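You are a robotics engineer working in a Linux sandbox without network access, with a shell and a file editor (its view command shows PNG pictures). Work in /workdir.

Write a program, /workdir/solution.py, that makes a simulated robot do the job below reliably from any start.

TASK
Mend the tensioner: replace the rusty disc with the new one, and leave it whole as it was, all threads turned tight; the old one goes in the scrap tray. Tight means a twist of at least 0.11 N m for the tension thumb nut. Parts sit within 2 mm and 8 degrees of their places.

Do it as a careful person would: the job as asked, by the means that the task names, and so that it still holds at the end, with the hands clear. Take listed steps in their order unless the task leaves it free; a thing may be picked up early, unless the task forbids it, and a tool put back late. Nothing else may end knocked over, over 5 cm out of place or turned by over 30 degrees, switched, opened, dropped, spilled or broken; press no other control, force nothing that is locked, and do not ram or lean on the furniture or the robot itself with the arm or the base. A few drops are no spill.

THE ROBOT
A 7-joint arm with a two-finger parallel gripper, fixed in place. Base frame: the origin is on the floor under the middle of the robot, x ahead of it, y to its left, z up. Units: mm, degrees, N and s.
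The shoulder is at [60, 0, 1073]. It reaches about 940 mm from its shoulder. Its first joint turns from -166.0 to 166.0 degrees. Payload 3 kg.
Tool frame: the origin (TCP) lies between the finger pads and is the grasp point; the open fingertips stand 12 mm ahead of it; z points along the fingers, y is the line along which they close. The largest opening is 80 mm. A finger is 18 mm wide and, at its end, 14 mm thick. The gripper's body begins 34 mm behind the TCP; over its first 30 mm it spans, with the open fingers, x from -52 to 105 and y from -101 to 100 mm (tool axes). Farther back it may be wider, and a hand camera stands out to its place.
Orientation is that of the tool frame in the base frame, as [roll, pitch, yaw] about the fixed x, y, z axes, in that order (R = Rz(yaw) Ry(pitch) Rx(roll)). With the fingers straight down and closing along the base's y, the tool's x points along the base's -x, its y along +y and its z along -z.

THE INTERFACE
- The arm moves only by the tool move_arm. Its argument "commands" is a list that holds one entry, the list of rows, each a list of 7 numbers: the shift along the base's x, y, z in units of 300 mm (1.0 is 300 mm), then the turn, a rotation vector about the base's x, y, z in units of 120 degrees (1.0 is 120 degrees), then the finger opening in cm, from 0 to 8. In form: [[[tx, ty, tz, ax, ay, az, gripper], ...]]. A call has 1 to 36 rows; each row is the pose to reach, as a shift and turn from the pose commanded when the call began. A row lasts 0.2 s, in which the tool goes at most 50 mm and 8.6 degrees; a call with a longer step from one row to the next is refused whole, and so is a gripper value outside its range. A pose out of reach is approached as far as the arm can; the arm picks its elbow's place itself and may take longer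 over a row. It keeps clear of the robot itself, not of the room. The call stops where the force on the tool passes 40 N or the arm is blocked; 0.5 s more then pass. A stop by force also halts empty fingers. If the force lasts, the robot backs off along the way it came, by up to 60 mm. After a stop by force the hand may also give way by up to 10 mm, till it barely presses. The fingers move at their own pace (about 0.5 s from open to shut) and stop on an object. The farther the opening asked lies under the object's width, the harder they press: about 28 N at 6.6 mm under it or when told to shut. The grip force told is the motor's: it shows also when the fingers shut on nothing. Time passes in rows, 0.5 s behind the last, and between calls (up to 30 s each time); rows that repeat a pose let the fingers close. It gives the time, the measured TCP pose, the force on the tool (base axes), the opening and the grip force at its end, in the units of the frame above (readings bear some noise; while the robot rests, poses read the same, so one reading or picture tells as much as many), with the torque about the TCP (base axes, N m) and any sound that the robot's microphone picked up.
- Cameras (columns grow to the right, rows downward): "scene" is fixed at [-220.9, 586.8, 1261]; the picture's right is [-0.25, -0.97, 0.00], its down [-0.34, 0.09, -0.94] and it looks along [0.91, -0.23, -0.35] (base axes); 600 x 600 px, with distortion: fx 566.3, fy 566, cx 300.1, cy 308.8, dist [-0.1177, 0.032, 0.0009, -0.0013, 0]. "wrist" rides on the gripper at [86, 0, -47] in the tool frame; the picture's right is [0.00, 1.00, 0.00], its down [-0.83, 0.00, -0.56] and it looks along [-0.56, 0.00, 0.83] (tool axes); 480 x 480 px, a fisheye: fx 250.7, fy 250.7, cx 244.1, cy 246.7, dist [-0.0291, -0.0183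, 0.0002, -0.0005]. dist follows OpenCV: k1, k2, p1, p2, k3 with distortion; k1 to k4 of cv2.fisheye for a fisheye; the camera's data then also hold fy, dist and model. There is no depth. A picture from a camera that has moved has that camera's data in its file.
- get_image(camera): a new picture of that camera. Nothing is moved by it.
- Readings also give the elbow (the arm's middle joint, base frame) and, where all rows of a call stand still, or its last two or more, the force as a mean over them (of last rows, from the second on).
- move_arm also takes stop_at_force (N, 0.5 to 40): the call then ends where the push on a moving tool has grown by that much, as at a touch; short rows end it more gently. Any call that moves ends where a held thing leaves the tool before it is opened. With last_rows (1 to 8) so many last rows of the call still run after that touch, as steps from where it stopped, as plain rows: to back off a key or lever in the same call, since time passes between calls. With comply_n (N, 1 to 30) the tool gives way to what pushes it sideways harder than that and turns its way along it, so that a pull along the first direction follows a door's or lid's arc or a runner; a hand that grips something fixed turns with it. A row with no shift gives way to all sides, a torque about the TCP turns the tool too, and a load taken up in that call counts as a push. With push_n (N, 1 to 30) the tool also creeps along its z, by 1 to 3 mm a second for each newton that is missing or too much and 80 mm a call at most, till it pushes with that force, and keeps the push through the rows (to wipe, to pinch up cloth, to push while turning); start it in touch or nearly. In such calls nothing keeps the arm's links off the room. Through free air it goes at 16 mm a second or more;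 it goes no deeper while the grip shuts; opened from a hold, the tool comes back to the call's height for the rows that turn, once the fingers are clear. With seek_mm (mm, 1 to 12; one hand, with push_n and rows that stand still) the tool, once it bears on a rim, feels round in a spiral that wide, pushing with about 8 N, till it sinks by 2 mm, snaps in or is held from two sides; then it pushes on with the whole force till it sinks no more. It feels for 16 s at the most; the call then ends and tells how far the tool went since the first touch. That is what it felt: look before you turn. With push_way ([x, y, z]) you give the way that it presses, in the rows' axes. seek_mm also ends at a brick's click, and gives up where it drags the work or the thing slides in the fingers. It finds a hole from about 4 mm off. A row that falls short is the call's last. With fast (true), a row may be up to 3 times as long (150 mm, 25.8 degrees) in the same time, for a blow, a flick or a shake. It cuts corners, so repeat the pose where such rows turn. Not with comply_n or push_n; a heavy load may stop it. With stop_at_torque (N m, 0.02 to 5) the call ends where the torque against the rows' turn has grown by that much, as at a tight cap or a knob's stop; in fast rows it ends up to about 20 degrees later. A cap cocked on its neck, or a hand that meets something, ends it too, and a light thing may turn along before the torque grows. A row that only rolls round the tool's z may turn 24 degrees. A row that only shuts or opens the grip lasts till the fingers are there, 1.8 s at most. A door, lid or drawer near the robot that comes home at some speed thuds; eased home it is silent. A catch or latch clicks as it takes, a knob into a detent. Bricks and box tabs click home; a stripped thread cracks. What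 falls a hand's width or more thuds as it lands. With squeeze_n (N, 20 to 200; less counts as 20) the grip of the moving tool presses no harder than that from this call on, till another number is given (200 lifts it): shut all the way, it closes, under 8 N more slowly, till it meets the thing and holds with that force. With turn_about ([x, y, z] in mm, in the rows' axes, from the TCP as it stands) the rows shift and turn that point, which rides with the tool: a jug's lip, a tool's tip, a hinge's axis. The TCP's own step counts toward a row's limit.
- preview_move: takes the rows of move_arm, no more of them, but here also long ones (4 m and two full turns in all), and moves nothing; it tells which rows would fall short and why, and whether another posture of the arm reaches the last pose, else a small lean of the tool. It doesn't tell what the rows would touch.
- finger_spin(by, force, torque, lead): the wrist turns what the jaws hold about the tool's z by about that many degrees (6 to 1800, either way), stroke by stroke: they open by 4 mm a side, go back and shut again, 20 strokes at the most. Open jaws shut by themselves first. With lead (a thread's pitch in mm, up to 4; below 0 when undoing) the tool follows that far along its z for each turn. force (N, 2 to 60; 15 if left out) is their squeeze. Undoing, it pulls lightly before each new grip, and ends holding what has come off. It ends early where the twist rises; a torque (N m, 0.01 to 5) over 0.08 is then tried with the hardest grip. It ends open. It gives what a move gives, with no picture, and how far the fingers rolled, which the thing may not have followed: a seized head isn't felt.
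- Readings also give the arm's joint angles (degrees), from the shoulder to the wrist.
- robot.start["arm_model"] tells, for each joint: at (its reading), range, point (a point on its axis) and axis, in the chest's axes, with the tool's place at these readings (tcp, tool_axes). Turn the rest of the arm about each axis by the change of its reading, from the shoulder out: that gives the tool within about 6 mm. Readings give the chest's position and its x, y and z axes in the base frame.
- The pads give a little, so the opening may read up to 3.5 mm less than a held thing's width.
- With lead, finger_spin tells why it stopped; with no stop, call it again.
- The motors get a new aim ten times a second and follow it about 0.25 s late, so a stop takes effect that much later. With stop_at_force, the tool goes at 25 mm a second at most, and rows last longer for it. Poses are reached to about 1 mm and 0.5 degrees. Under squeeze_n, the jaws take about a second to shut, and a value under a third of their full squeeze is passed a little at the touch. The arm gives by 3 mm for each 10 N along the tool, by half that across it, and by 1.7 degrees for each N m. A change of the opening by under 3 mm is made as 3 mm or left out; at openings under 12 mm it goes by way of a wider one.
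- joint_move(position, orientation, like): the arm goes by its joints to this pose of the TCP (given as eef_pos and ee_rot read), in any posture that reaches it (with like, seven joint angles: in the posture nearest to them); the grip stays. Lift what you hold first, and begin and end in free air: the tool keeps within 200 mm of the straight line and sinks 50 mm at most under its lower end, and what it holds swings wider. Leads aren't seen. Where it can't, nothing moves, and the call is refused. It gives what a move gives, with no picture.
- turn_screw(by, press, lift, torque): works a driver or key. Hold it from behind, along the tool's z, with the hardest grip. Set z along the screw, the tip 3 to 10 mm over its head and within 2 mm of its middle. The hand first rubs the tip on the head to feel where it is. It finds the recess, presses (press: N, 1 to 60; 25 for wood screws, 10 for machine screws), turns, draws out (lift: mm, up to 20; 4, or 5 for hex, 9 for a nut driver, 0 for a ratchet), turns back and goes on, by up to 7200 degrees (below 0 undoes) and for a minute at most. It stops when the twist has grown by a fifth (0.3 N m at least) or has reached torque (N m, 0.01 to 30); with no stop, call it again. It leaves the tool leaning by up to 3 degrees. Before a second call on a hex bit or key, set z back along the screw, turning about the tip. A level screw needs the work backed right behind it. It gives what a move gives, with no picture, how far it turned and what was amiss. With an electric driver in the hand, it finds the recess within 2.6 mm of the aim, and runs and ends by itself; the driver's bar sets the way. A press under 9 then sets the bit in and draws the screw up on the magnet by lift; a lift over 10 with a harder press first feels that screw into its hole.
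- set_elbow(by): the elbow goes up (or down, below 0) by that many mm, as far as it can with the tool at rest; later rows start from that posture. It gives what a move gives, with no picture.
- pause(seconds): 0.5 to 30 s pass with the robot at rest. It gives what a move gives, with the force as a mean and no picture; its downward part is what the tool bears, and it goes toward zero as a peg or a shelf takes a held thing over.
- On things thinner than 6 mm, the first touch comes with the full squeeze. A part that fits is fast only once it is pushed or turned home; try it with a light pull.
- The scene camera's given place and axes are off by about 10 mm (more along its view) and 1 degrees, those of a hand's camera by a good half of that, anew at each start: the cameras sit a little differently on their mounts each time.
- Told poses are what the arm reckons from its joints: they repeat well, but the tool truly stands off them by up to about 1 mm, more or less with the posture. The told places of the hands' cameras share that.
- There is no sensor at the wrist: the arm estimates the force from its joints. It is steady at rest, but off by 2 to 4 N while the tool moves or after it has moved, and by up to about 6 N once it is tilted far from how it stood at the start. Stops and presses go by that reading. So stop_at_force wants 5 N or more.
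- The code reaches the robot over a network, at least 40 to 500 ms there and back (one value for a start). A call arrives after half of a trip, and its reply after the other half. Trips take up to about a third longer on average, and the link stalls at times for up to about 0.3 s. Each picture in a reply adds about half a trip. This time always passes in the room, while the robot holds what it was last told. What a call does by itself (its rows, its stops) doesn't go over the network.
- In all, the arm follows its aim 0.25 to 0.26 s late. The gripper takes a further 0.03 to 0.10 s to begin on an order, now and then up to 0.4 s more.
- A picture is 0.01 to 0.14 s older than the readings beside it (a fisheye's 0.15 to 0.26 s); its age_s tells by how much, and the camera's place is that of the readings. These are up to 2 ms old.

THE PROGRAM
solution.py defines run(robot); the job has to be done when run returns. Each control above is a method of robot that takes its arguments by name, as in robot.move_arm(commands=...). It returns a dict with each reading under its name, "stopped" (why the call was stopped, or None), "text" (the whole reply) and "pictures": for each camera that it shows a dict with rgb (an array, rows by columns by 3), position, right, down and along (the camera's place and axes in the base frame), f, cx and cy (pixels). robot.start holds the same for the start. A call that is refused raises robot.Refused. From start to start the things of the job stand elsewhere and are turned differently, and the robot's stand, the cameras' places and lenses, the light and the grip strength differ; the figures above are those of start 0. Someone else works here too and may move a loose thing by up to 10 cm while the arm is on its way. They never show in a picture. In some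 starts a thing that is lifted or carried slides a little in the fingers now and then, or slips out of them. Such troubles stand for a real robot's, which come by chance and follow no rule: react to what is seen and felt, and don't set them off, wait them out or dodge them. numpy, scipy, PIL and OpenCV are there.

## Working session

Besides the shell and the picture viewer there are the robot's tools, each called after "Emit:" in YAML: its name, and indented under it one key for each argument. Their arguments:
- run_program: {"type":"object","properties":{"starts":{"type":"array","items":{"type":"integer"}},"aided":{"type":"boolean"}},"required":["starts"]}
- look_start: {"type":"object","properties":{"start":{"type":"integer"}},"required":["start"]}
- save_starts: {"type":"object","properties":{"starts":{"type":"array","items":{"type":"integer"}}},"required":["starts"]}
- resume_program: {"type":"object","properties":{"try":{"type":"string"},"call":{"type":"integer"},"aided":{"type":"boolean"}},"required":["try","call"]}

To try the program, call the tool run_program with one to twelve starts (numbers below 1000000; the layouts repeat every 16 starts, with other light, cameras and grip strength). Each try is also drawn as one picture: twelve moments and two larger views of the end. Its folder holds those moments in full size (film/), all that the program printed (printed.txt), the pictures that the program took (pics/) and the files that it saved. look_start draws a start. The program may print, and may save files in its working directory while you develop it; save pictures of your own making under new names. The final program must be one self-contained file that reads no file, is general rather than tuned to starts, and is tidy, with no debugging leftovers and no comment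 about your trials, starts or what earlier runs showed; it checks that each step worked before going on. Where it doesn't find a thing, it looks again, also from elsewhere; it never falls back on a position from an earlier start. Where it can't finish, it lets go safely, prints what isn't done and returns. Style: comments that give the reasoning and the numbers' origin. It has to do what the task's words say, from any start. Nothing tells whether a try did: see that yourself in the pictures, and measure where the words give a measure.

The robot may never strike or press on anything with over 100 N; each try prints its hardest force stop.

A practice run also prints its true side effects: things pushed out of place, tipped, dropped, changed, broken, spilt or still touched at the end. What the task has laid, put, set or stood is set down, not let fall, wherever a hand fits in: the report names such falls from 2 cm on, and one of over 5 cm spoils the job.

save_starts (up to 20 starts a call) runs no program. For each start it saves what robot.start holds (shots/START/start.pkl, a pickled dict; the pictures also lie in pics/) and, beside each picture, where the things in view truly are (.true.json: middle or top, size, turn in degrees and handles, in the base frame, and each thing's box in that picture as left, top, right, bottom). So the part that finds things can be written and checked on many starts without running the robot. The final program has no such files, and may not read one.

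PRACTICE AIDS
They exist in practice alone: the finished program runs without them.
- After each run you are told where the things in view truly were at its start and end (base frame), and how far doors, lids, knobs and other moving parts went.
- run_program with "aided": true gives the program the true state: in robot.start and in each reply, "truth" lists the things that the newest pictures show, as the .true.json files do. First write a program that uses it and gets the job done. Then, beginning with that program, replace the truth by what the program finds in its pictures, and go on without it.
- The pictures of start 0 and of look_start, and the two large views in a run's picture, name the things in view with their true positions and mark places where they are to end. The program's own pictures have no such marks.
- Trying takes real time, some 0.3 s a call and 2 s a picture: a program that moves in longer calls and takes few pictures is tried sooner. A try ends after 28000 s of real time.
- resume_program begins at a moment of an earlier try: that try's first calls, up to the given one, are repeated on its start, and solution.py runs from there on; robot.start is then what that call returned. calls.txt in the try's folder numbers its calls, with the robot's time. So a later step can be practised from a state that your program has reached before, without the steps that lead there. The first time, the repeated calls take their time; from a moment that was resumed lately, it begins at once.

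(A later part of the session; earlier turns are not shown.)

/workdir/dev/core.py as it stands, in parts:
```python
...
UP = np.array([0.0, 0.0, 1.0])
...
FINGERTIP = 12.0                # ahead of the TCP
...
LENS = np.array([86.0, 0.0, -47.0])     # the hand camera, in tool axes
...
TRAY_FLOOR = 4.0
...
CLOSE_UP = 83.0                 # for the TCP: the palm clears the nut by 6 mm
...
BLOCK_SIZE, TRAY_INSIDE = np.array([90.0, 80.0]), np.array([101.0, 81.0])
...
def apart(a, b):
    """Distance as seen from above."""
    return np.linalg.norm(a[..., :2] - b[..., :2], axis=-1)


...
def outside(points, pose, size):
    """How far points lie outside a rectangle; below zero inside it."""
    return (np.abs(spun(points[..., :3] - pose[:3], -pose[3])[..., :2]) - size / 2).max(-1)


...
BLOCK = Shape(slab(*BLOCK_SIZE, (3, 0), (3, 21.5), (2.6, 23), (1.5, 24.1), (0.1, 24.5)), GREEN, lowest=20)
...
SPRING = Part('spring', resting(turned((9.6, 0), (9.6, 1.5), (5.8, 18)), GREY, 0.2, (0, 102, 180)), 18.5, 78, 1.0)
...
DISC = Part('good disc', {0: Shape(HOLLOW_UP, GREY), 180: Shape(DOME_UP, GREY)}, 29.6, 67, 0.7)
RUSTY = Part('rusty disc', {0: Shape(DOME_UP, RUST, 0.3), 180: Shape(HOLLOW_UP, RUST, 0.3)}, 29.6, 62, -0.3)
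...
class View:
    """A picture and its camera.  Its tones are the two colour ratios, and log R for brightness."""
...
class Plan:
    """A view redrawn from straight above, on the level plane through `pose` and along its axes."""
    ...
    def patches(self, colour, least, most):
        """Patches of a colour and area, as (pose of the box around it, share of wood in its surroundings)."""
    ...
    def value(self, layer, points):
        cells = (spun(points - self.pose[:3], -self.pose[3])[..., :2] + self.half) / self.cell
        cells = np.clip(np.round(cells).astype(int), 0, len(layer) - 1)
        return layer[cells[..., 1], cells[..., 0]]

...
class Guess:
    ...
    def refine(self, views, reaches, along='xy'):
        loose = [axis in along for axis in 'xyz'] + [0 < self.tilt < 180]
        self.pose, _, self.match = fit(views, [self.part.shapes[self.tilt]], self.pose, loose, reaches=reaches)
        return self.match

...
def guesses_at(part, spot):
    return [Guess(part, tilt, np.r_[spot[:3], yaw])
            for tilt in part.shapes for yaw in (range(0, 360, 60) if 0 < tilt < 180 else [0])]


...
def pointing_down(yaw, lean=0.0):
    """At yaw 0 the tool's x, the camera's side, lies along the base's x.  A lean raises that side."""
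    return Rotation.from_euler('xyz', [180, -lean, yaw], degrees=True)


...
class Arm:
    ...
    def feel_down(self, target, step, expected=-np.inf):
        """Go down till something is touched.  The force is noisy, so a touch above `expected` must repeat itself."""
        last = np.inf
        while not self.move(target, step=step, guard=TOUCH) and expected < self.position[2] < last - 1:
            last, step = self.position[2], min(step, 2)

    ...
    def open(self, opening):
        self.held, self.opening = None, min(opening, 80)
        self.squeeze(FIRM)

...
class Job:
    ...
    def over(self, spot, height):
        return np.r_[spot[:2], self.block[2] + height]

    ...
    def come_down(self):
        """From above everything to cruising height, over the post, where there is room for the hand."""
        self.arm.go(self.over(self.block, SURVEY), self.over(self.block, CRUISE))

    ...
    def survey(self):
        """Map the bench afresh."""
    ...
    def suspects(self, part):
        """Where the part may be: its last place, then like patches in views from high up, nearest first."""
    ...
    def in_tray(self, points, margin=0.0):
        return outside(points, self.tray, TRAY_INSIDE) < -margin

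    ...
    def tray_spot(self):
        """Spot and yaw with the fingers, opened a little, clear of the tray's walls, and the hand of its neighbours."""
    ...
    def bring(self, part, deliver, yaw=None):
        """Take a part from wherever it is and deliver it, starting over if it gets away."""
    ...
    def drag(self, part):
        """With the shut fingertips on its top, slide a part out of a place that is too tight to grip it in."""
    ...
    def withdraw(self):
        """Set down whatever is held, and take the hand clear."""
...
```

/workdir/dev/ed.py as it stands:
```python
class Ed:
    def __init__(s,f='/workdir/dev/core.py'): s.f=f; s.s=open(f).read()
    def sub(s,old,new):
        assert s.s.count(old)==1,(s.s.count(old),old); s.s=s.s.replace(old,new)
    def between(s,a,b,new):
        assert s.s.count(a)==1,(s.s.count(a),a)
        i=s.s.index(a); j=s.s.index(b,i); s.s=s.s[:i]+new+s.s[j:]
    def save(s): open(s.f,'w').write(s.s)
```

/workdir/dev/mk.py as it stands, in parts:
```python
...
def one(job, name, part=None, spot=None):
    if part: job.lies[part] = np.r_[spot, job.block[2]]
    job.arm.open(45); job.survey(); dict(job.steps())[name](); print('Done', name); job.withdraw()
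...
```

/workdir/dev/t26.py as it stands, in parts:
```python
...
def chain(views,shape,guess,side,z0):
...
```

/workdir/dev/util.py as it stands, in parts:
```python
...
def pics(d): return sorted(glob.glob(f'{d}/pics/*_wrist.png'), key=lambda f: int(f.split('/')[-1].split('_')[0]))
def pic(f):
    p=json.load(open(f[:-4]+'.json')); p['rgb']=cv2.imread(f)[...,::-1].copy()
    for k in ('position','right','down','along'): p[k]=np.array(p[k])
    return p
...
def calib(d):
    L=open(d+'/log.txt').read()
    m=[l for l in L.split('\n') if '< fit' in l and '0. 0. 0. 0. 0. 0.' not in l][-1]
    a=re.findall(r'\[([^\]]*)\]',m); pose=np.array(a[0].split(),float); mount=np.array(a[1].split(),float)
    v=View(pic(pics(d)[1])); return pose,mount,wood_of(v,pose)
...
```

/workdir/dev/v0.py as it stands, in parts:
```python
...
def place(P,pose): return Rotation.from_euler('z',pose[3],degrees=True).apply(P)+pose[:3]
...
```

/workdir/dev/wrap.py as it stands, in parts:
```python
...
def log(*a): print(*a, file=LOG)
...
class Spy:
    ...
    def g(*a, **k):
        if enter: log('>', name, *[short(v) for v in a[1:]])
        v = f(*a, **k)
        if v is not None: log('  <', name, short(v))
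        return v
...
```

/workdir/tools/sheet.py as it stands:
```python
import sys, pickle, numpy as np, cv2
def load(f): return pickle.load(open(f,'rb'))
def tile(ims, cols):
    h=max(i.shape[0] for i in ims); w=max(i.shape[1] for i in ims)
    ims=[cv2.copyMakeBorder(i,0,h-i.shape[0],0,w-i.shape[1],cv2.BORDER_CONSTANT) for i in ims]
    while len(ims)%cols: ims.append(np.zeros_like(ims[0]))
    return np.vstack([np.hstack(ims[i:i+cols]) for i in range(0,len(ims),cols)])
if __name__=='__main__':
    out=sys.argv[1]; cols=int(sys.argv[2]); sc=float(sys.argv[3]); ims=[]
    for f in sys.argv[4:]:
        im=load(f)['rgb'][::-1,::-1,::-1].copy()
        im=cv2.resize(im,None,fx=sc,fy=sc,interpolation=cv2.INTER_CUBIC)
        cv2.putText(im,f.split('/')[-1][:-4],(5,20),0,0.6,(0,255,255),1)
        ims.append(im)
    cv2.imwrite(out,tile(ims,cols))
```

```bash
cd /workdir; d=$(ls -d runs/033*); cat $d/printed.txt | tail -5; grep -v -E "< fit|picture" $d/log.txt | sed -E 's/ +/ /g; s/\[13[45].*//' | cut -c1-150 | sed -n '10,90p'
```

```text
Done fit the good disc
 #1 t=560.1 move_a 3 {'squeeze_n': 60.0} p=[606.2, 454.4, 961.0] r=[179.9, 0.2, -135.6] ez=1284 w=44.7 F=[-1.1, -0.1, 0.5] Tz=-0.05 
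> survey
 #2 t=562.3 move_a 7 p=[606.7, 454.4, 1155.2] r=[-179.9, 0.0, -135.6] ez=1298 w=44.7 F=[-0.9, 0.7, -1.7] Tz=-0.06 
 #3 t=563.7 move_a 3 p=[571.1, 428.6, 1155.3] r=[-179.8, 0.0, -135.1] ez=1340 w=44.7 F=[0.2, 0.3, -0.7] Tz=-0.21 
 < refit [613.7 470.4 821. 135.1]
 < refit [742.9 378.2 821. 135.3]
 #6 t=568.5 move_a 10 p=[613.9, 470.7, 960.7] r=[-179.8, -0.1, -135.1] ez=1268 w=44.7 F=[-0.8, 0.9, 0.2] Tz=-0.27 
 < survey .
> bring good disc .
> pick_up good disc
 #7 t=569.5 move_a 1 p=[613.9, 470.7, 960.9] r=[-179.8, -0.1, -135.1] ez=1268 w=44.7 F=[-0.9, 0.8, 0.3] Tz=-0.27 
 #8 t=570.8 move_a 3 {'squeeze_n': 60.0} p=[614.0, 470.7, 960.9] r=[179.7, -0.3, -135.1] ez=1267 w=41.7 F=[-0.5, 0.1, 0.4] Tz=-0.09 
> locate good disc
> inspect good disc [600. 440. 821.]
 < viewing_yaw 239.60
 #9 t=572.6 move_a 3 p=[614.2, 470.3, 960.8] r=[179.8, -0.3, -120.4] ez=1266 w=41.7 F=[0.2, 0.1, -0.7] Tz=-0.12 
 #10 t=573.9 move_a 3 p=[636.0, 500.0, 961.1] r=[179.8, -0.4, -120.5] ez=1225 w=41.7 F=[-0.1, 0.5, -0.4] Tz=-0.06 
 #13 t=577.8 move_a 7 p=[620.9, 486.6, 1155.4] r=[179.8, 0.0, -120.5] ez=1236 w=41.7 F=[0.1, 0.2, -0.7] Tz=-0.05 
 #14 t=579.6 move_a 5 p=[556.9, 398.1, 1155.2] r=[-179.9, 0.2, -135.2] ez=1360 w=41.7 F=[0.2, 2.0, -0.4] Tz=-0.06 
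 #17 t=584.7 move_a 11 p=[614.5, 470.6, 960.8] r=[-179.9, 0.1, -135.1] ez=1269 w=41.7 F=[0.7, -1.2, 0.2] Tz=-0.09 
> inspect good disc [584.9 415.9 829. ]
 < viewing_yaw 389.60
 #18 t=590.7 move_a 24 p=[613.6, 470.6, 961.0] r=[179.8, -0.1, 29.8] ez=1250 w=41.7 F=[1.4, -0.1, -0.9] Tz=0.03 
 #19 t=592.4 move_a 5 p=[524.1, 381.2, 960.4] r=[179.9, -0.2, 29.6] ez=1341 w=41.7 F=[0.3, 1.9, 0.0] Tz=0.0 
 #22 t=596.3 move_a 7 p=[586.8, 417.3, 904.4] r=[179.9, -0.1, 29.6] ez=1274 w=41.7 F=[-0.5, -0.1, 0.5] Tz=-0.14 
 T leaflet [918. 131. 953.] yaw -44.0 tilt 0
 #25 t=600.0 move_a 6 p=[612.8, 470.5, 960.8] r=[-180.0, 0.1, 29.6] ez=1250 w=41.7 F=[0.0, 1.3, -1.3] Tz=-0.01 
 #26 t=605.5 move_a 24 p=[614.3, 469.5, 960.9] r=[179.9, 0.0, -135.6] ez=1269 w=41.7 F=[-1.1, 1.3, 0.7] Tz=0.04 
 #27 t=606.6 move_a 2 p=[613.9, 470.0, 960.9] r=[179.9, 0.0, -135.3] ez=1269 w=41.7 F=[-0.6, 1.5, 0.4] Tz=0.07 
 #28 t=609.1 move_a 7 p=[613.7, 469.9, 1155.0] r=[179.9, 0.0, -135.3] ez=1276 w=41.7 F=[-2.6, 0.0, -0.7] Tz=-0.04 
 #29 t=611.2 move_a 6 p=[451.8, 505.4, 1154.9] r=[180.0, 0.1, -135.3] ez=1358 w=41.7 F=[0.0, -1.0, -0.1] Tz=-0.09 
 #32 t=616.6 move_a 13 p=[614.1, 470.3, 961.2] r=[180.0, 0.1, -135.3] ez=1269 w=41.7 F=[-0.6, -0.4, -0.1] Tz=-0.08 
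> inspect good disc [583.8 417.6 829. ]
 < viewing_yaw 389.60
 #33 t=622.4 move_a 24 p=[614.1, 470.3, 960.6] r=[-180.0, -0.1, 29.7] ez=1249 w=41.7 F=[-0.6, 0.3, 0.2] Tz=-0.28 
 #34 t=624.1 move_a 5 p=[522.3, 383.4, 960.9] r=[180.0, 0.1, 29.6] ez=1339 w=41.7 F=[0.3, -0.2, 0.2] Tz=0.02 
 #37 t=627.9 move_a 7 p=[586.3, 416.9, 904.2] r=[179.9, 0.1, 29.5] ez=1273 w=41.7 F=[1.2, -0.4, -0.4] Tz=-0.01 
 #40 t=631.5 move_a 6 p=[613.4, 470.2, 961.0] r=[179.9, 0.1, 29.6] ez=1249 w=41.7 F=[-0.5, 1.8, 0.8] Tz=-0.04 
 #41 t=637.1 move_a 24 p=[614.0, 470.6, 961.6] r=[-179.8, 0.3, -135.5] ez=1270 w=41.7 F=[0.4, -0.5, 0.4] Tz=-0.01 
 #42 t=638.2 move_a 2 p=[614.0, 470.5, 961.3] r=[-179.8, 0.2, -135.2] ez=1270 w=41.7 F=[0.4, -0.5, 0.3] Tz=-0.02 
 #43 t=640.8 move_a 7 p=[613.3, 469.9, 1155.2] r=[-179.9, -0.2, -135.2] ez=1275 w=41.7 F=[0.1, 0.7, -0.8] Tz=-0.09 
 #44 t=642.9 move_a 7 p=[662.7, 291.3, 1154.8] r=[180.0, -0.2, -135.2] ez=1338 w=41.7 F=[1.0, 1.5, -1.5] Tz=-0.07 
 #47 t=648.5 move_a 14 p=[613.5, 470.2, 960.9] r=[-179.9, -0.3, -135.2] ez=1268 w=41.7 F=[0.6, 1.0, 0.2] Tz=0.04 
> inspect good disc [588. 414.8 829. ]
 < viewing_yaw 209.60
 #48 t=650.2 move_a 3 p=[613.7, 470.1, 961.2] r=[180.0, -0.2, -150.4] ez=1269 w=41.7 F=[-0.2, -0.5, 1.5] Tz=-0.09 
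 #49 t=651.5 move_a 3 p=[649.1, 449.2, 961.1] r=[180.0, -0.2, -150.4] ez=1254 w=41.7 F=[1.0, 0.7, 0.6] Tz=-0.12 
 #52 t=655.2 move_a 6 p=[587.6, 418.2, 904.0] r=[180.0, 0.1, -150.5] ez=1295 w=41.7 F=[-0.1, -0.6, -1.2] Tz=-0.06 
 G [587.2 417. 821. ] tilt 0 head 0 match 0.72 both 0.72 z 819.5
 G [588.8 417.5 821. ] tilt 180 head 0 match 0.93 both 0.82 z 823.3
 < inspect [587.2 417. 821. ] tilt 0 head 0 match 0.72
 < locate [587.2 417. 821. ] tilt 0 head 0 match 0.72
> grasp good disc 
 #55 t=660.2 move_a 11 {'stop_at_force': 7.0} p=[587.3, 417.1, 858.9] r=[180.0, 0.1, -150.5] ez=1277 w=41.9 F=[-1.0, 1.5, 2.2] Tz=0.05 stopped in row 
 #56 t=661.6 move_a 3 {'stop_at_force': 7.0} p=[587.2, 417.1, 858.9] r=[180.0, 0.0, -150.5] ez=1277 w=41.7 F=[-1.3, 0.3, 0.7] Tz=0.0 stopped in row 3:
 #57 t=663.0 move_a 16 {'stop_at_force': 7.0} p=[587.0, 417.3, 858.9] r=[180.0, 0.0, -150.5] ez=1277 w=41.7 F=[-1.7, -0.1, 3.3] Tz=0.14 stopped in row
 #58 t=664.5 move_a 16 {'stop_at_force': 7.0} p=[587.8, 417.4, 858.8] r=[179.8, 0.3, -150.4] ez=1277 w=41.7 F=[0.4, 2.6, 0.4] Tz=-0.1 stopped in row 4
 #59 t=665.8 move_a 3 {'squeeze_n': 60.0} p=[587.6, 417.5, 858.8] r=[179.8, 0.3, -150.4] ez=1277 w=41.7 F=[0.2, 2.7, 0.0] Tz=-0.1 
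 < close_on False
 < grasp False
> pick_up good disc
 #60 t=667.0 move_a 2 p=[587.4, 417.8, 885.7] r=[-179.8, -0.1, -150.4] ez=1288 w=41.7 F=[1.1, 1.7, -0.9] Tz=-0.08 
 #61 t=668.3 move_a 3 {'squeeze_n': 60.0} p=[587.4, 417.6, 885.9] r=[-179.8, -0.1, -150.4] ez=1288 w=41.7 F=[2.4, 2.0, -1.3] Tz=-0.1 
> locate good disc
> inspect good disc [587.2 417. 821. ]
 < viewing_yaw 209.60
 #62 t=671.0 move_a 7 p=[647.4, 451.4, 960.4] r=[-179.8, -0.2, -150.4] ez=1254 w=41.7 F=[-0.3, 0.1, -0.5] Tz=-0.08 
 #65 t=674.6 move_a 6 p=[587.9, 418.6, 904.2] r=[-179.8, -0.1, -150.4] ez=1294 w=41.7 F=[0.2, 1.6, -0.1] Tz=-0.09 
 G [587.3 417.1 821. ] tilt 0 head 0 match 0.74 both 0.75 z 819.5
 G [588.8 417.6 821. ] tilt 180 head 0 match 0.94 both 0.86 z 823.3
 < inspect [587.3 417.1 821. ] tilt 0 head 0 match 0.74
 < locate [587.3 417.1 821. ] tilt 0 head 0 match 0.74
> grasp good disc 
> drag good disc
 #68 t=678.3 move_a 3 {'squeeze_n': 60.0} p=[587.9, 418.5, 904.3] r=[-179.8, -0.1, -150.4] ez=1294 w=0.0 F=[0.3, 1.6, -0.1] Tz=-0.1 
 #69 t=680.3 move_a 6 p=[613.1, 470.2, 961.2] r=[-179.8, -0.1, -150.4] ez=1270 w=0.0 F=[1.8, 1.8, -1.4] Tz=-0.08 
 #70 t=683.2 move_a 11 p=[613.8, 469.5, 960.7] r=[-180.0, -0.2, -75.4] ez=1264 w=0.0 F=[-1.1, 1.4, 1.5] Tz=-0.21 
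 #71 t=684.6 move_a 3 p=[586.3, 413.2, 961.1] r=[-179.9, -0.2, -75.6] ez=1311 w=0.0 F=[0.1, 0.8, 0.1] Tz=-0.05 
 #72 t=689.3 move_a 20 {'stop_at_force': 7.0} p=[587.2, 417.5, 863.4] r=[-180.0, -0.2, -75.6] ez=1273 w=0.0 F=[-0.3, 2.1, 1.1] Tz=-0.15 
 #73 t=694.1 move_a 19 {'stop_at_force': 7.0} p=[586.3, 413.6, 837.7] r=[-180.0, -0.2, -75.5] ez=1263 w=0.0 F=[-1.3, 2.4, 2.4] Tz=-0.12 stopped in row
 #74 t=695.6 move_a 2 {'stop_at_force': 7.0} p=[586.4, 413.6, 837.7] r=[-180.0, -0.2, -75.5] ez=1263 w=0.0 F=[-0.7, 2.3, 0.8] Tz=-0.16 stopped in row 
```

```bash
cd /workdir; d=$(ls -d runs/033*); grep -v -E "< fit|picture" $d/log.txt | sed -E 's/ +/ /g; s/\[13[45].*//' | cut -c1-130 | sed -n '91,116p'; python - <<'E'
import sys; sys.path.insert(0,'dev')
from util import *
P=pics('runs/033_start30'); print([p[-13:-10] for p in P])
ims=[cv2.resize(cv2.imread(p)[::-1,::-1][150:470,80:400],(320,320),interpolation=cv2.INTER_CUBIC) for p in P if int(p.split('/')[-1][:3])%1000 in (21,24,36,39,51,54,247,250,262,265,277,280)]
cv2.imwrite('view/a.png',np.vstack([np.hstack(ims[0::2]),np.hstack(ims[1::2])]))
E
```

```text
 #75 t=699.9 move_a 18 {'push_n': 5} p=[576.3, 376.2, 838.0] r=[-179.9, -0.1, -75.6] ez=1283 w=0.0 F=[1.1, 2.8, 4.6] Tz=-0.15 
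 T disc [575. 380. 822.] yaw -55.0 tilt 0
 < grasp False
> pick_up good disc
 #76 t=701.3 move_a 3 p=[575.7, 375.2, 883.6] r=[-179.9, 0.2, -75.6] ez=1304 w=0.0 F=[1.5, -0.4, -0.5] Tz=-0.22 
 #77 t=703.0 move_a 3 {'squeeze_n': 60.0} p=[575.7, 375.3, 883.5] r=[-179.9, 0.2, -75.6] ez=1304 w=41.2 F=[1.5, -0.3, -0.3] Tz=-0.
> locate good disc
> inspect good disc [576.9 378.5 821. ]
 < viewing_yaw 299.60
 #78 t=705.8 move_a 8 p=[613.1, 469.8, 959.0] r=[179.9, 0.2, -75.7] ez=1264 w=41.2 F=[0.5, 1.7, 0.4] Tz=-0.21 
 #79 t=707.1 move_a 3 p=[613.5, 469.3, 959.0] r=[-180.0, 0.2, -60.2] ez=1263 w=41.2 F=[-0.7, -0.6, 0.2] Tz=-0.08 
 #80 t=708.8 move_a 4 p=[542.6, 438.4, 960.4] r=[-179.9, 0.2, -60.4] ez=1320 w=41.2 F=[1.0, -0.3, 0.6] Tz=-0.15 
 #83 t=712.4 move_a 6 p=[575.9, 380.2, 903.2] r=[180.0, 0.2, -60.4] ez=1308 w=41.2 F=[0.0, -0.1, -0.4] Tz=-0.15 
 G [576.6 379.9 821. ] tilt 0 head 0 match 0.92 both 0.90 z 818.6
 G [575.6 381.7 821. ] tilt 180 head 0 match 0.99 both 0.93 z 822.8
 < inspect [576.6 379.9 821. ] tilt 0 head 0 match 0.92
 < locate [576.6 379.9 821. ] tilt 0 head 0 match 0.92
> grasp good disc 
 #86 t=717.2 move_a 11 {'stop_at_force': 7.0} p=[576.3, 380.2, 852.1] r=[180.0, 0.2, -60.4] ez=1287 w=41.2 F=[-0.4, 0.8, 0.5] Tz=-
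 #87 t=720.6 move_a 13 {'stop_at_force': 7.0} p=[576.8, 379.5, 833.0] r=[180.0, 0.1, -60.4] ez=1277 w=41.0 F=[-0.4, 1.2, 3.5] Tz=-
 #88 t=721.8 move_a 2 p=[576.4, 379.4, 833.2] r=[179.7, -0.2, -60.4] ez=1277 w=41.1 F=[-1.7, 2.0, 2.7] Tz=-0.09 
 #89 t=723.3 move_a 3 {'squeeze_n': 60.0} p=[576.8, 380.3, 833.2] r=[179.7, -0.2, -60.4] ez=1277 w=30.8 F=[-1.6, 1.0, 0.2] Tz=-0.1
 T inhand disc [ -0.8 -0.3 -10.2 0. ]
 < close_on True
 #90 t=725.0 move_a 5 p=[576.4, 379.7, 853.2] r=[179.7, -0.2, -60.4] ez=1287 w=30.8 F=[-0.8, 1.4, -0.1] Tz=0.05 
 < grasp True
['263', '270', '274', '280', '283', '290', '296', '299', '306', '311', '315', '325', '328', '344', '347', '358']Traceback (most recent call last):
  File "<stdin>", line 5, in <module>
    return _nx.concatenate(arrs, 1, dtype=dtype, casting=casting)
           ~~~~~~~~~~~~~~~^^^^^^^^^^^^^^^^^^^^^^^^^^^^^^^^^^^^^^^
ValueError: need at least one array to concatenate
```

View /workdir/view/a.png

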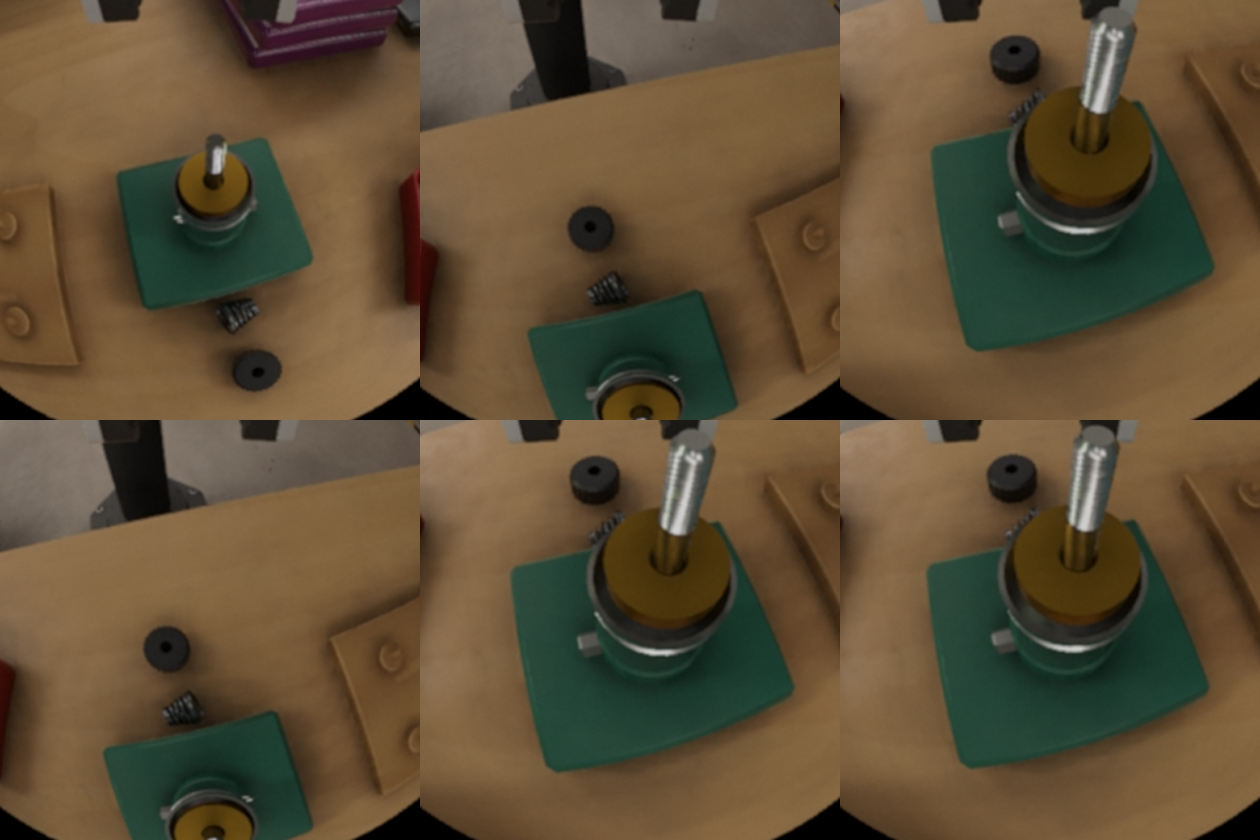

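```bash
cd /workdir; export OMP_NUM_THREADS=1; cat > /tmp/e3.py <<'E'
import sys; sys.path.insert(0,'dev')
from ed import Ed
e=Ed()
e.sub('''        def merit(yaw):
            tcp = self.over(foot, CLOSE_UP)
            sight = np.linspace(foot[:3], tcp + pointing_down(yaw).apply(LENS), 20)[4:]
''','''        tcp, ground = self.over(foot, CLOSE_UP), self.over(foot, BLOCK.height * self.on_base(foot))

        def merit(yaw):
            sight = np.linspace(ground, tcp + pointing_down(yaw).apply(LENS), 20)[4:]
''')
e.sub('''    def yaws(self):''','''    def on_base(self, points, margin=0.0):
        return outside(points, self.block, BLOCK_SIZE) < -margin

    def yaws(self):''')
e.sub('''        if outside(foot, self.block, BLOCK_SIZE) < 0:       # over the base's edge it would fall
            ends = ends[outside(ends, self.block, BLOCK_SIZE) < -4]
''','''        if self.on_base(foot):      # over the base's edge it would fall
            ends = ends[self.on_base(ends, 4)]
''')
e.sub('''        self.arm.feel_down(foot + (FINGERTIP + 30) * UP, 5)''','''        self.arm.feel_down(way[0] + (FINGERTIP + 25) * UP, 5)''')
e.save()
E
python /tmp/e3.py
cat > dev/x_case.py <<'E'

def trial(job): one(job, 'fit the spring', SPRING, [505, 529])
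E
python dev/mk.py runs/031_start21 447 dev/x_case.py
cat > tools/steps.sh <<'E'
#!/bin/sh
grep -E "^>|^  < (viewing|inspect|close_on|grasp)|^      (T (inhand|spring|nut|disc|new|washer|rusty|block)|TEXT|DROP)|^    G |Error|Stuck|40 N" $1/log.txt | grep -v -E "^> (locate|hover|set_down|survey|bring)" | sed -E 's/ +/ /g; s/\[13[45]\.[0-9] 1[45].*//' | cut -c1-${2:-90}
E
```

```text
[540.1, 539.8, 819.2, 135.3] [605.3, 372.2, 819.2, 114.0] {'NUT': [477.1, 476.5, 819.2], 'RUSTY': [603.8, 374.4, 823.2]}
```

Emit:
resume_program:
  try: "031_start21"
  call: 447
  aided: true

```text
start 21: the program crashed; ended at 1939 s after 599 calls; force stops 0; side effects: none; picture: runs/034_start21/film.png
truly, at the start (base frame, mm): disc middle [426.0, 599.0, 842.0], turned -45.0 degrees; disc middle [541.0, 541.0, 889.0], turned -45.0 degrees; release washer middle [541.0, 541.0, 895.0], turned -45.0 degrees; beehive spring middle [541.0, 541.0, 907.0], turned -45.0 degrees; tension thumb nut middle [541.0, 541.0, 923.0], turned -45.0 degrees; rusty disc middle [541.0, 541.0, 884.0], turned -45.0 degrees; scrap tray top [605.0, 372.0, 824.0], turned -66.0 degrees; pegboard middle [407.0, 661.0, 833.0], turned -45.0 degrees; tensioner block middle [541.0, 541.0, 874.0], turned -45.0 degrees
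truly, at the end (base frame, mm): 
Traceback (most recent call last):
  File "solution.py", line 1271, in run
    try: real_run(Spy(robot))
         ~~~~~~~~^^^^^^^^^^^^
  File "solution.py", line 1288, in real_run
    def real_run(robot): trial(restored(robot))
                         ~~~~~^^^^^^^^^^^^^^^^^
  File "solution.py", line 1290, in trial
    def trial(job): one(job, 'fit the spring', SPRING, [505, 529])
                    ~~~^^^^^^^^^^^^^^^^^^^^^^^^^^^^^^^^^^^^^^^^^^^
  File "solution.py", line 1287, in one
    job.arm.open(45); job.survey(); dict(job.steps())[name](); print('Done', name); job.withdraw()
                                    ~~~~~~~~~~~~~~~~~~~~~~~^^
  File "solution.py", line 578, in <lambda>
    yield f'fit the {part.name}', lambda part=part: self.bring(part, self.thread_on)
                                                    ~~~~~~~~~~^^^^^^^^^^^^^^^^^^^^^^
  File "solution.py", line 1247, in g
    v = f(*a, **k)
  File "solution.py", line 880, in bring
    raise Stuck(f"the {part.name} can't be found, or won't go where it should")
<run_path>.Stuck: the spring can't be found, or won't go where it should
```

```bash
cd /workdir; d=$(ls -d runs/034*); cat $d/printed.txt | tail -3; sh tools/steps.sh $d | head -90
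```

```text
  File "solution.py", line 880, in bring
    raise Stuck(f"the {part.name} can't be found, or won't go where it should")
<run_path>.Stuck: the spring can't be found, or won't go where it should
> pick_up spring
> inspect spring [505. 529. 819.2]
 < viewing_yaw 210.30
> inspect spring [500.1 504.3 827.2]
 < viewing_yaw 255.30
> inspect spring [632.4 143.5 827.2]
 < viewing_yaw 225.30
> inspect spring [497.4 507. 827.2]
 < viewing_yaw 255.30
 G [506.9 507.9 824.3] tilt 102 head 223 match 0.65 both 0.58 z 824.3
 G [501.3 506.9 819.2] tilt 102 head 323 match 0.68 both 0.62 z 822.1
> inspect spring [597.3 202.6 827.2]
 < viewing_yaw 225.30
> inspect spring [503.4 501.4 827.2]
 < viewing_yaw 255.30
 G [506.9 507.3 824.5] tilt 102 head 221 match 0.62 both 0.50 z 824.5
 G [501. 506.6 819.2] tilt 102 head 324 match 0.71 both 0.64 z 821.0
> inspect spring [505.4 504.6 827.2]
 < viewing_yaw 255.30
 G [501.4 506.8 819.2] tilt 102 head 321 match 0.62 both 0.53 z 821.7
 G [504.1 501.4 825. ] tilt 102 head 62 match 0.64 both 0.47 z 825.0
 G [506.8 507.6 824.4] tilt 102 head 224 match 0.61 both 0.56 z 824.4
 G [506.8 507.6 824.5] tilt 102 head 223 match 0.61 both 0.54 z 824.5
 G [501.6 504.5 831.2] tilt 102 head 336 match 0.61 both 0.46 z 828.8
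> inspect spring [494.9 509.5 827.2]
 < viewing_yaw 255.30
> inspect spring [1002.4 430.5 827.2]
 < viewing_yaw 345.30
> leave_on_post spring
 < close_on False
 < close_on False
> pick_up spring
> inspect spring [504.7 504.1 827.2]
 < viewing_yaw 255.30
 G [503.8 502. 824.8] tilt 102 head 73 match 0.62 both 0.57 z 824.8
> inspect spring [654.2 143.3 827.2]
 < viewing_yaw 225.30
> inspect spring [497.2 506.4 827.2]
 < viewing_yaw 255.30
> inspect spring [1017.6 449.9 827.2]
 < viewing_yaw 360.30
> inspect spring [505.3 497.9 827.2]
 < viewing_yaw 195.30
> inspect spring [501.2 506. 827.2]
 < viewing_yaw 255.30
 G [501.3 506.5 819.2] tilt 102 head 324 match 0.71 both 0.60 z 821.1
> inspect spring [495.6 510. 827.2]
 < viewing_yaw 255.30
> leave_on_post spring
 < close_on False
 < close_on False
> pick_up spring
> inspect spring [503.6 504.2 827.2]
 < viewing_yaw 195.30
 G [501.3 506.2 819.2] tilt 102 head 314 match 0.62 both 0.60 z 821.6
 G [502.1 505.5 813.4] tilt 180 head 0 match 0.62 both 0.33 z 813.4
> inspect spring [654. 147.1 827.2]
 < viewing_yaw 225.30
> inspect spring [498.2 507.6 827.2]
 < viewing_yaw 255.30
 G [501.4 507.1 819.2] tilt 102 head 322 match 0.61 both 0.60 z 821.9
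> inspect spring [1016. 449.3 827.2]
 < viewing_yaw 360.30
> inspect spring [503.6 501.1 827.2]
 < viewing_yaw 195.30
 G [501.7 506.4 819.2] tilt 102 head 313 match 0.62 both 0.68 z 822.0
 G [507.9 502.2 819.2] tilt 102 head 108 match 0.61 both 0.51 z 819.1
 G [501.8 506.4 819.2] tilt 102 head 313 match 0.65 both 0.58 z 821.6
> inspect spring [503.6 503.9 827.2]
 < viewing_yaw 195.30
> inspect spring [500. 508.4 827.2]
 < viewing_yaw 255.30
 G [501.4 506.5 819.2] tilt 102 head 320 match 0.65 both 0.67 z 821.0
 G [506.7 503.3 819.2] tilt 180 head 0 match 0.61 both 0.38 z 820.7
> leave_on_post spring
 < close_on False
 < close_on False
> pick_up spring
> inspect spring [500.9 505.2 827.2]
 < viewing_yaw 255.30
 G [501.3 506.2 819.2] tilt 102 head 321 match 0.68 both 0.61 z 820.6
> inspect spring [652.3 142.7 827.2]
 < viewing_yaw 225.30
> inspect spring [501.3 506.6 827.2]
 < viewing_yaw 255.30
 G [501.2 506.7 819.2] tilt 102 head 323 match 0.67 both 0.50 z 819.8
> inspect spring [1017.5 450.2 827.2]
 < viewing_yaw 360.30
> inspect spring [504.1 501.3 827.2]
 < viewing_yaw 195.30
```

```bash
cd /workdir; export OMP_NUM_THREADS=1; cat > /tmp/e4.py <<'E'
import sys; sys.path.insert(0,'dev')
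from ed import Ed
e=Ed()
e.sub('''from dataclasses import dataclass
''','''from dataclasses import dataclass
from itertools import chain
''')
e.sub('''    def suspects(self, part):
        """Where the part may be: its last place, then like patches in views from high up, nearest first."""
        last = self.lies[part]
        if apart(last, self.block) > 25:
            yield last
''','''    def sightings(self, part):
        """Spots that look like the part in views from high up, those nearest to its last place first."""
        last = self.lies[part]
''')
e.sub('''        for spot in self.suspects(part):
            found''','''        last = [self.lies[part]] if apart(self.lies[part], self.block) > 25 else []
        for spot in chain(last, self.sightings(part)):
            found''')
e.sub('''        if not found:
            del self.lies[part]                     # it may have fallen onto the post
''','''        if not found:
            # Half hidden, or leaning on something, it isn't recognised till it has been moved into the open.
            for spot in self.sightings(part):
                if apart(spot, self.lies[part]) < 120 and self.plan.value(self.to_tall, spot) > 40:
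                    self.drag(part, self.ground_under(spot))
                    return
            del self.lies[part]     # it may have fallen onto the post
''')
e.sub('''            self.drag(part)
            return False''','''            self.drag(part, foot)
            return False''')
e.sub('''    def drag(self, part):
        """With the shut fingertips on its top, slide a part out of a place that is too tight to grip it in."""
        self.bumps = []
        foot = self.lies[part]
''','''    def drag(self, part, foot):
        """With the shut fingertips on its top, slide a part out of a tight place."""
        self.bumps = []
''')
e.sub('''    def yaws(self):''','''    def ground_under(self, spot):
        return self.over(spot, BLOCK.height * self.on_base(spot) + TRAY_FLOOR * self.in_tray(spot))

    def yaws(self):''')
e.sub('''        tcp, ground = self.over(foot, CLOSE_UP), self.over(foot, BLOCK.height * self.on_base(foot))
''','''        tcp = self.over(foot, CLOSE_UP)
''')
e.sub('''np.linspace(ground, tcp +''','''np.linspace(self.ground_under(foot), tcp +''')
e.between('''        try:
            self.bring(RUSTY''','''    def lay_in_tray''','''        self.bring(RUSTY, self.lay_in_tray, self.tray_spot()[1])

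''')
e.save()
E
python /tmp/e4.py; python dev/mk.py runs/031_start21 447 dev/x_case.py
```

```text
[540.1, 539.8, 819.2, 135.3] [605.3, 372.2, 819.2, 114.0] {'NUT': [477.1, 476.5, 819.2], 'RUSTY': [603.8, 374.4, 823.2]}
```

Emit:
resume_program:
  try: "031_start21"
  call: 447
  aided: true

```text
start 21: the program ran to its end; ended at 1276 s after 198 calls; force stops 1, the hardest at 40 N; side effects: none; picture: runs/035_start21/film.png
truly, at the start (base frame, mm): disc middle [426.0, 599.0, 842.0], turned -45.0 degrees; disc middle [541.0, 541.0, 889.0], turned -45.0 degrees; release washer middle [541.0, 541.0, 895.0], turned -45.0 degrees; beehive spring middle [541.0, 541.0, 907.0], turned -45.0 degrees; tension thumb nut middle [541.0, 541.0, 923.0], turned -45.0 degrees; rusty disc middle [541.0, 541.0, 884.0], turned -45.0 degrees; scrap tray top [605.0, 372.0, 824.0], turned -66.0 degrees; pegboard middle [407.0, 661.0, 833.0], turned -45.0 degrees; tensioner block middle [541.0, 541.0, 874.0], turned -45.0 degrees
truly, at the end (base frame, mm): 
Done fit the spring
```

```bash
cd /workdir; d=$(ls -d runs/035*); cat $d/printed.txt | tail -3; sh tools/steps.sh $d | grep -v "^ G\|viewing" | head -70
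cat > dev/x_case.py <<'E'

def trial(job):
    job.lies[RUSTY] = np.array([680, 414, job.block[2]]); job.arm.open(45); job.survey(); job.bring(RUSTY, job.lay_in_tray); job.withdraw()
E
export OMP_NUM_THREADS=1; python dev/mk.py runs/031_start20 269 dev/x_case.py
```

```text
Done fit the spring
> pick_up spring
> inspect spring [505. 529. 819.2]
> inspect spring [503. 503.7 827.2]
> inspect spring [677.2 104.1 827.2]
> inspect spring [501.8 505.7 827.2]
> inspect spring [742.3 490.2 827.2]
> inspect spring [575.2 217.7 827.2]
> inspect spring [505.8 500.4 827.2]
> inspect spring [771.8 489.9 827.2]
> inspect spring [660. 38. 827.2]
> inspect spring [503.7 504.9 827.2]
> inspect spring [499.1 508.6 827.2]
> inspect spring [722. 571.3 827.2]
> inspect spring [508.9 285.6 827.2]
> inspect spring [999.7 427.7 827.2]
> drag spring [499.8 504.4 819.2]
 #128 t=1154.8 move_a 19 {'stop_at_force': 7.0} p=[496.1, 505.3, 850.9] r=[-179.9, -0.1, -
> pick_up spring
> inspect spring [461.2 514.8 819.2]
> inspect spring [485.1 507.8 827.2]
 < inspect [487.3 508.5 819.2] tilt 0 head 0 match 0.93
> grasp spring 
 < close_on False
 < grasp False
> pick_up spring
> inspect spring [487.3 508.5 819.2]
 < inspect [487.1 508.6 819.2] tilt 0 head 0 match 0.92
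> grasp spring 
> drag spring [487.1 508.6 819.2]
 < grasp False
> pick_up spring
> inspect spring [448.4 518.9 819.2]
 < inspect [448.5 519.4 819.2] tilt 0 head 0 match 0.81
> grasp spring 
 < close_on True
 < grasp True
> thread_on spring
> leave_on_post spring
 < close_on True
> withdraw
[576.9, 505.0, 819.9, 134.8] [685.7, 406.0, 819.9, 108.8] {'NEW': [462.5, 563.6, 839.9], 'NUT': [511.6, 441.5, 819.9], 'SPRING': [561.0, 405.7, 819.9], 'WASHER': [448.7, 476.9, 819.9], 'DISC': [505.1, 377.9, 819.9]}
```

Emit:
resume_program:
  try: "031_start20"
  call: 269
  aided: true

```text
start 20: the program crashed; ended at 1099 s after 342 calls; force stops 0; side effects: tension disc rusty was dropped, not set down; picture: runs/036_start20/film.png
truly, at the start (base frame, mm): disc middle [462.0, 564.0, 842.0], turned -45.0 degrees; disc middle [576.0, 506.0, 889.0], turned -45.0 degrees; release washer middle [576.0, 506.0, 895.0], turned -45.0 degrees; beehive spring middle [576.0, 506.0, 907.0], turned -45.0 degrees; tension thumb nut middle [576.0, 506.0, 923.0], turned -45.0 degrees; rusty disc middle [576.0, 506.0, 884.0], turned -45.0 degrees; scrap tray top [685.0, 406.0, 824.0], turned -71.0 degrees
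truly, at the end (base frame, mm): disc middle [462.0, 564.0, 842.0], turned -45.0 degrees; disc middle [505.0, 378.0, 822.0], turned 169.0 degrees; release washer middle [449.0, 477.0, 823.0], turned -45.0 degrees; beehive spring middle [561.0, 406.0, 829.0], turned -45.0 degrees; tension thumb nut middle [511.0, 442.0, 827.0], turned -44.0 degrees; rusty disc middle [649.0, 418.0, 837.0], turned 70.0 degrees; scrap tray top [685.0, 406.0, 824.0], turned -71.0 degrees; tensioner block middle [576.0, 505.0, 874.0], turned -45.0 degrees; scrap tray middle [685.0, 406.0, 832.0], turned -71.0 degrees; pegboard middle [442.0, 626.0, 833.0], turned -45.0 degrees; belt pack middle [813.0, 559.0, 875.0], turned -39.0 degrees; belt pack middle [813.0, 559.0, 853.0], turned -42.0 degrees; belt pack middle [813.0, 559.0, 831.0], turned -45.0 degrees; polythene tube middle [389.0, 813.0, 820.0], its own corners [[265.0, 795.0, 820.0], [371.0, 689.0, 820.0], [513.0, 831.0, 820.0], [407.0, 937.0, 820.0]], 100% lying open; belt pack middle [940.0, 431.0, 831.0], turned -49.0 degrees
Traceback (most recent call last):
  File "solution.py", line 1264, in run
    try: real_run(Spy(robot))
         ~~~~~~~~^^^^^^^^^^^^
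  File "solution.py", line 1281, in real_run
    def real_run(robot): trial(restored(robot))
                         ~~~~~^^^^^^^^^^^^^^^^^
  File "solution.py", line 1284, in trial
    job.lies[RUSTY] = np.array([680, 414, job.block[2]]); job.arm.open(45); job.survey(); job.bring(RUSTY, job.lay_in_tray); job.withdraw()
                                                                                          ~~~~~~~~~^^^^^^^^^^^^^^^^^^^^^^^^
  File "solution.py", line 1240, in g
    v = f(*a, **k)
  File "solution.py", line 883, in bring
    raise Stuck(f"the {part.name} can't be found, or won't go where it should")
<run_path>.Stuck: the rusty disc can't be found, or won't go where it should
```

```bash
cd /workdir; d=$(ls -d runs/036*); cat $d/printed.txt | tail -3; sh tools/steps.sh $d | grep -v "^ G\|viewing" | head -60
```

```text
  File "solution.py", line 883, in bring
    raise Stuck(f"the {part.name} can't be found, or won't go where it should")
<run_path>.Stuck: the rusty disc can't be found, or won't go where it should
 T new [462. 564. 842.] yaw -45.0 tilt 180
 T disc [505. 378. 822.] yaw 169.0 tilt 0
 T washer [449. 477. 823.] yaw -45.0 tilt 0
 T spring [561. 406. 829.] yaw -45.0 tilt 0
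 T nut [511. 442. 827.] yaw -44.0 tilt 0
 T rusty [649. 418. 837.] yaw 70.0 tilt 135
 T block [576. 505. 874.] yaw -45.0 tilt 0
> pick_up rusty disc
> inspect rusty disc [680. 414. 819.9]
> take_off rusty disc None
 < close_on False
 < close_on False
> pick_up rusty disc
> take_off rusty disc None
 < close_on False
 < close_on False
> pick_up rusty disc
> take_off rusty disc None
 < close_on False
 < close_on False
> pick_up rusty disc
> take_off rusty disc None
 < close_on False
 < close_on False
> pick_up rusty disc
> inspect rusty disc [644.7 411.8 827.9]
> take_off rusty disc None
 < close_on False
 < close_on False
> pick_up rusty disc
> take_off rusty disc None
 < close_on False
 < close_on False
 raise Stuck(f"the {part.name} can't be found, or won't go where it should")
<run_path>.Stuck: the rusty disc can't be found, or won't go where it should
```

```bash
cd /workdir; export OMP_NUM_THREADS=1; cat > /tmp/p.py <<'E'
import sys; sys.path.insert(0,'dev')
from util import *
def go(d0,d,block,part,n):
    pose,mount,wood=calib(d0); block=np.array(block); k=0
    for f in pics(d):
        v=View(pic(f),wood,mount)
        if v.eye[2]<1150: continue
        plan=Plan(v,block+np.r_[8*UP,0],cell=1.5)
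        post=[np.r_[block[:2],block[2]+h]-v.eye for h in range(10,111,10)]
        taken=[v.eye+r*(plan.pose[2]-v.eye[2])/r[2] for r in post]
        sp=[p for p,_ in plan.patches(part.shapes[0].colour,100,1600) if min(apart(p,o) for o in taken)>20 and apart(p,block)<220]
        print(f[-14:-10],[(p[:2].round().tolist(), round(max(g.refine([v],(5,3,2)) for g in guesses_at(part,p)),2)) for p in sp]); k+=1
        if k>=n: break
go('runs/031_start20','runs/036_start20',[576.9,505,819.9,134.8],RUSTY,8)
go('runs/031_start20','runs/036_start20',[576.9,505,819.9,134.8],DISC,6)
go('runs/031_start21','runs/035_start21',[540.1,539.8,819.2,135.3],SPRING,6)
E
python /tmp/p.py
```

```text
/306 [([760.0, 596.0], np.float64(0.31)), ([652.0, 417.0], np.float64(0.56))]
/318 [([649.0, 419.0], np.float64(0.49))]
/322 [([652.0, 417.0], np.float64(0.56))]
/326 [([647.0, 423.0], np.float64(0.53))]
/330 [([649.0, 418.0], np.float64(0.61))]
/334 [([655.0, 414.0], np.float64(0.58))]
/339 [([650.0, 419.0], np.float64(0.51))]
/343 [([761.0, 597.0], np.float64(0.36)), ([652.0, 417.0], np.float64(0.61))]
/306 [([792.0, 476.0], np.float64(0.32)), ([778.0, 465.0], np.float64(0.43)), ([462.0, 569.0], np.float64(1.0)), ([512.0, 441.0], np.float64(0.31)), ([505.0, 379.0], np.float64(1.0))]
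/318 [([458.0, 573.0], np.float64(1.0)), ([563.0, 401.0], np.float64(0.15)), ([512.0, 443.0], np.float64(0.35)), ([506.0, 377.0], np.float64(1.0))]
/322 [([462.0, 569.0], np.float64(1.0)), ([559.0, 405.0], np.float64(0.21)), ([512.0, 443.0], np.float64(0.29)), ([505.0, 379.0], np.float64(1.0))]
/326 [([453.0, 578.0], np.float64(1.0)), ([562.0, 404.0], np.float64(0.29)), ([512.0, 443.0], np.float64(0.47)), ([506.0, 377.0], np.float64(0.99))]
/330 [([457.0, 571.0], np.float64(1.0)), ([566.0, 402.0], np.float64(0.17)), ([512.0, 442.0], np.float64(0.4)), ([507.0, 378.0], np.float64(1.0))]
/334 [([789.0, 455.0], np.float64(0.43)), ([466.0, 565.0], np.float64(1.0)), ([559.0, 408.0], np.float64(0.29)), ([513.0, 441.0], np.float64(0.31)), ([504.0, 379.0], np.float64(1.0))]
/493 [([748.0, 496.0], np.float64(0.56)), ([504.0, 504.0], np.float64(0.93)), ([478.0, 477.0], np.float64(0.61))]
/504 [([745.0, 528.0], np.float64(0.43)), ([737.0, 508.0], np.float64(0.53)), ([507.0, 506.0], np.float64(0.94)), ([478.0, 477.0], np.float64(0.61))]
/525 [([720.0, 585.0], np.float64(0.54)), ([697.0, 591.0], np.float64(0.61)), ([749.0, 523.0], np.float64(0.4)), ([749.0, 498.0], np.float64(0.67)), ([509.0, 506.0], np.float64(0.81)), ([479.0, 477.0], np.float64(0.64))]
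/551 [([752.0, 493.0], np.float64(0.65)), ([732.0, 512.0], np.float64(0.56)), ([502.0, 506.0], np.float64(0.92)), ([477.0, 478.0], np.float64(0.62))]
/573 [([504.0, 502.0], np.float64(0.9)), ([478.0, 477.0], np.float64(0.46))]
/589 [([719.0, 607.0], np.float64(0.57)), ([732.0, 573.0], np.float64(0.68)), ([747.0, 501.0], np.float64(0.47)), ([508.0, 507.0], np.float64(0.97)), ([480.0, 476.0], np.float64(0.71))]
```

```bash
cd /workdir; export OMP_NUM_THREADS=1; cat > /tmp/e5.py <<'E'
import sys; sys.path.insert(0,'dev')
from ed import Ed
e=Ed()
e.sub('''    def sightings(self, part):''','''    def sightings(self, part, least_match=0.6):''')
e.sub('''                if best.match > 0.6:
                    self.come_down()
                    yield best.pose[:3]
''','''                if best.match > least_match:
                    self.come_down()
                    yield best.pose[:3] if best.match > 0.7 else spot[:3]
''')
e.sub('''            for spot in self.sightings(part):
                if apart''','''            for spot in self.sightings(part, 0.35):
                if apart''')
e.save()
E
python /tmp/e5.py;  python dev/mk.py runs/031_start20 269 dev/x_case.py
```

```text
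[576.9, 505.0, 819.9, 134.8] [685.7, 406.0, 819.9, 108.8] {'NEW': [462.5, 563.6, 839.9], 'NUT': [511.6, 441.5, 819.9], 'SPRING': [561.0, 405.7, 819.9], 'WASHER': [448.7, 476.9, 819.9], 'DISC': [505.1, 377.9, 819.9]}
```

Emit:
resume_program:
  try: "031_start20"
  call: 269
  aided: true

```text
start 20: the program crashed; ended at 1198 s after 360 calls; force stops 1, the hardest at 40 N; side effects: scrap tray is still touched; tension disc rusty was dropped, not set down; picture: runs/037_start20/film.png
truly, at the start (base frame, mm): disc middle [462.0, 564.0, 842.0], turned -45.0 degrees; disc middle [576.0, 506.0, 889.0], turned -45.0 degrees; release washer middle [576.0, 506.0, 895.0], turned -45.0 degrees; beehive spring middle [576.0, 506.0, 907.0], turned -45.0 degrees; tension thumb nut middle [576.0, 506.0, 923.0], turned -45.0 degrees; rusty disc middle [576.0, 506.0, 884.0], turned -45.0 degrees; scrap tray top [685.0, 406.0, 824.0], turned -71.0 degrees
truly, at the end (base frame, mm): beehive spring middle [561.0, 406.0, 829.0], turned -45.0 degrees; rusty disc middle [686.0, 410.0, 826.0], turned 57.0 degrees; scrap tray top [712.0, 392.0, 824.0], turned -71.0 degrees; scrap tray middle [712.0, 392.0, 832.0], turned -71.0 degrees; tensioner block middle [576.0, 505.0, 874.0], turned -45.0 degrees; belt pack middle [813.0, 559.0, 853.0], turned -42.0 degrees; belt pack middle [813.0, 559.0, 875.0], turned -39.0 degrees; belt pack middle [813.0, 559.0, 831.0], turned -45.0 degrees; belt pack middle [940.0, 431.0, 831.0], turned -49.0 degrees; tensioner leaflet middle [871.0, 148.0, 953.0], turned -49.0 degrees; pegboard middle [442.0, 626.0, 833.0], turned -45.0 degrees; belt pack middle [1068.0, 304.0, 831.0], turned -40.0 degrees
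Traceback (most recent call last):
  File "solution.py", line 1264, in run
    try: real_run(Spy(robot))
         ~~~~~~~~^^^^^^^^^^^^
  File "solution.py", line 1281, in real_run
    def real_run(robot): trial(restored(robot))
                         ~~~~~^^^^^^^^^^^^^^^^^
  File "solution.py", line 1284, in trial
    job.lies[RUSTY] = np.array([680, 414, job.block[2]]); job.arm.open(45); job.survey(); job.bring(RUSTY, job.lay_in_tray); job.withdraw()
                                                                                          ~~~~~~~~~^^^^^^^^^^^^^^^^^^^^^^^^
  File "solution.py", line 1240, in g
    v = f(*a, **k)
  File "solution.py", line 883, in bring
    raise Stuck(f"the {part.name} can't be found, or won't go where it should")
<run_path>.Stuck: the rusty disc can't be found, or won't go where it should
```

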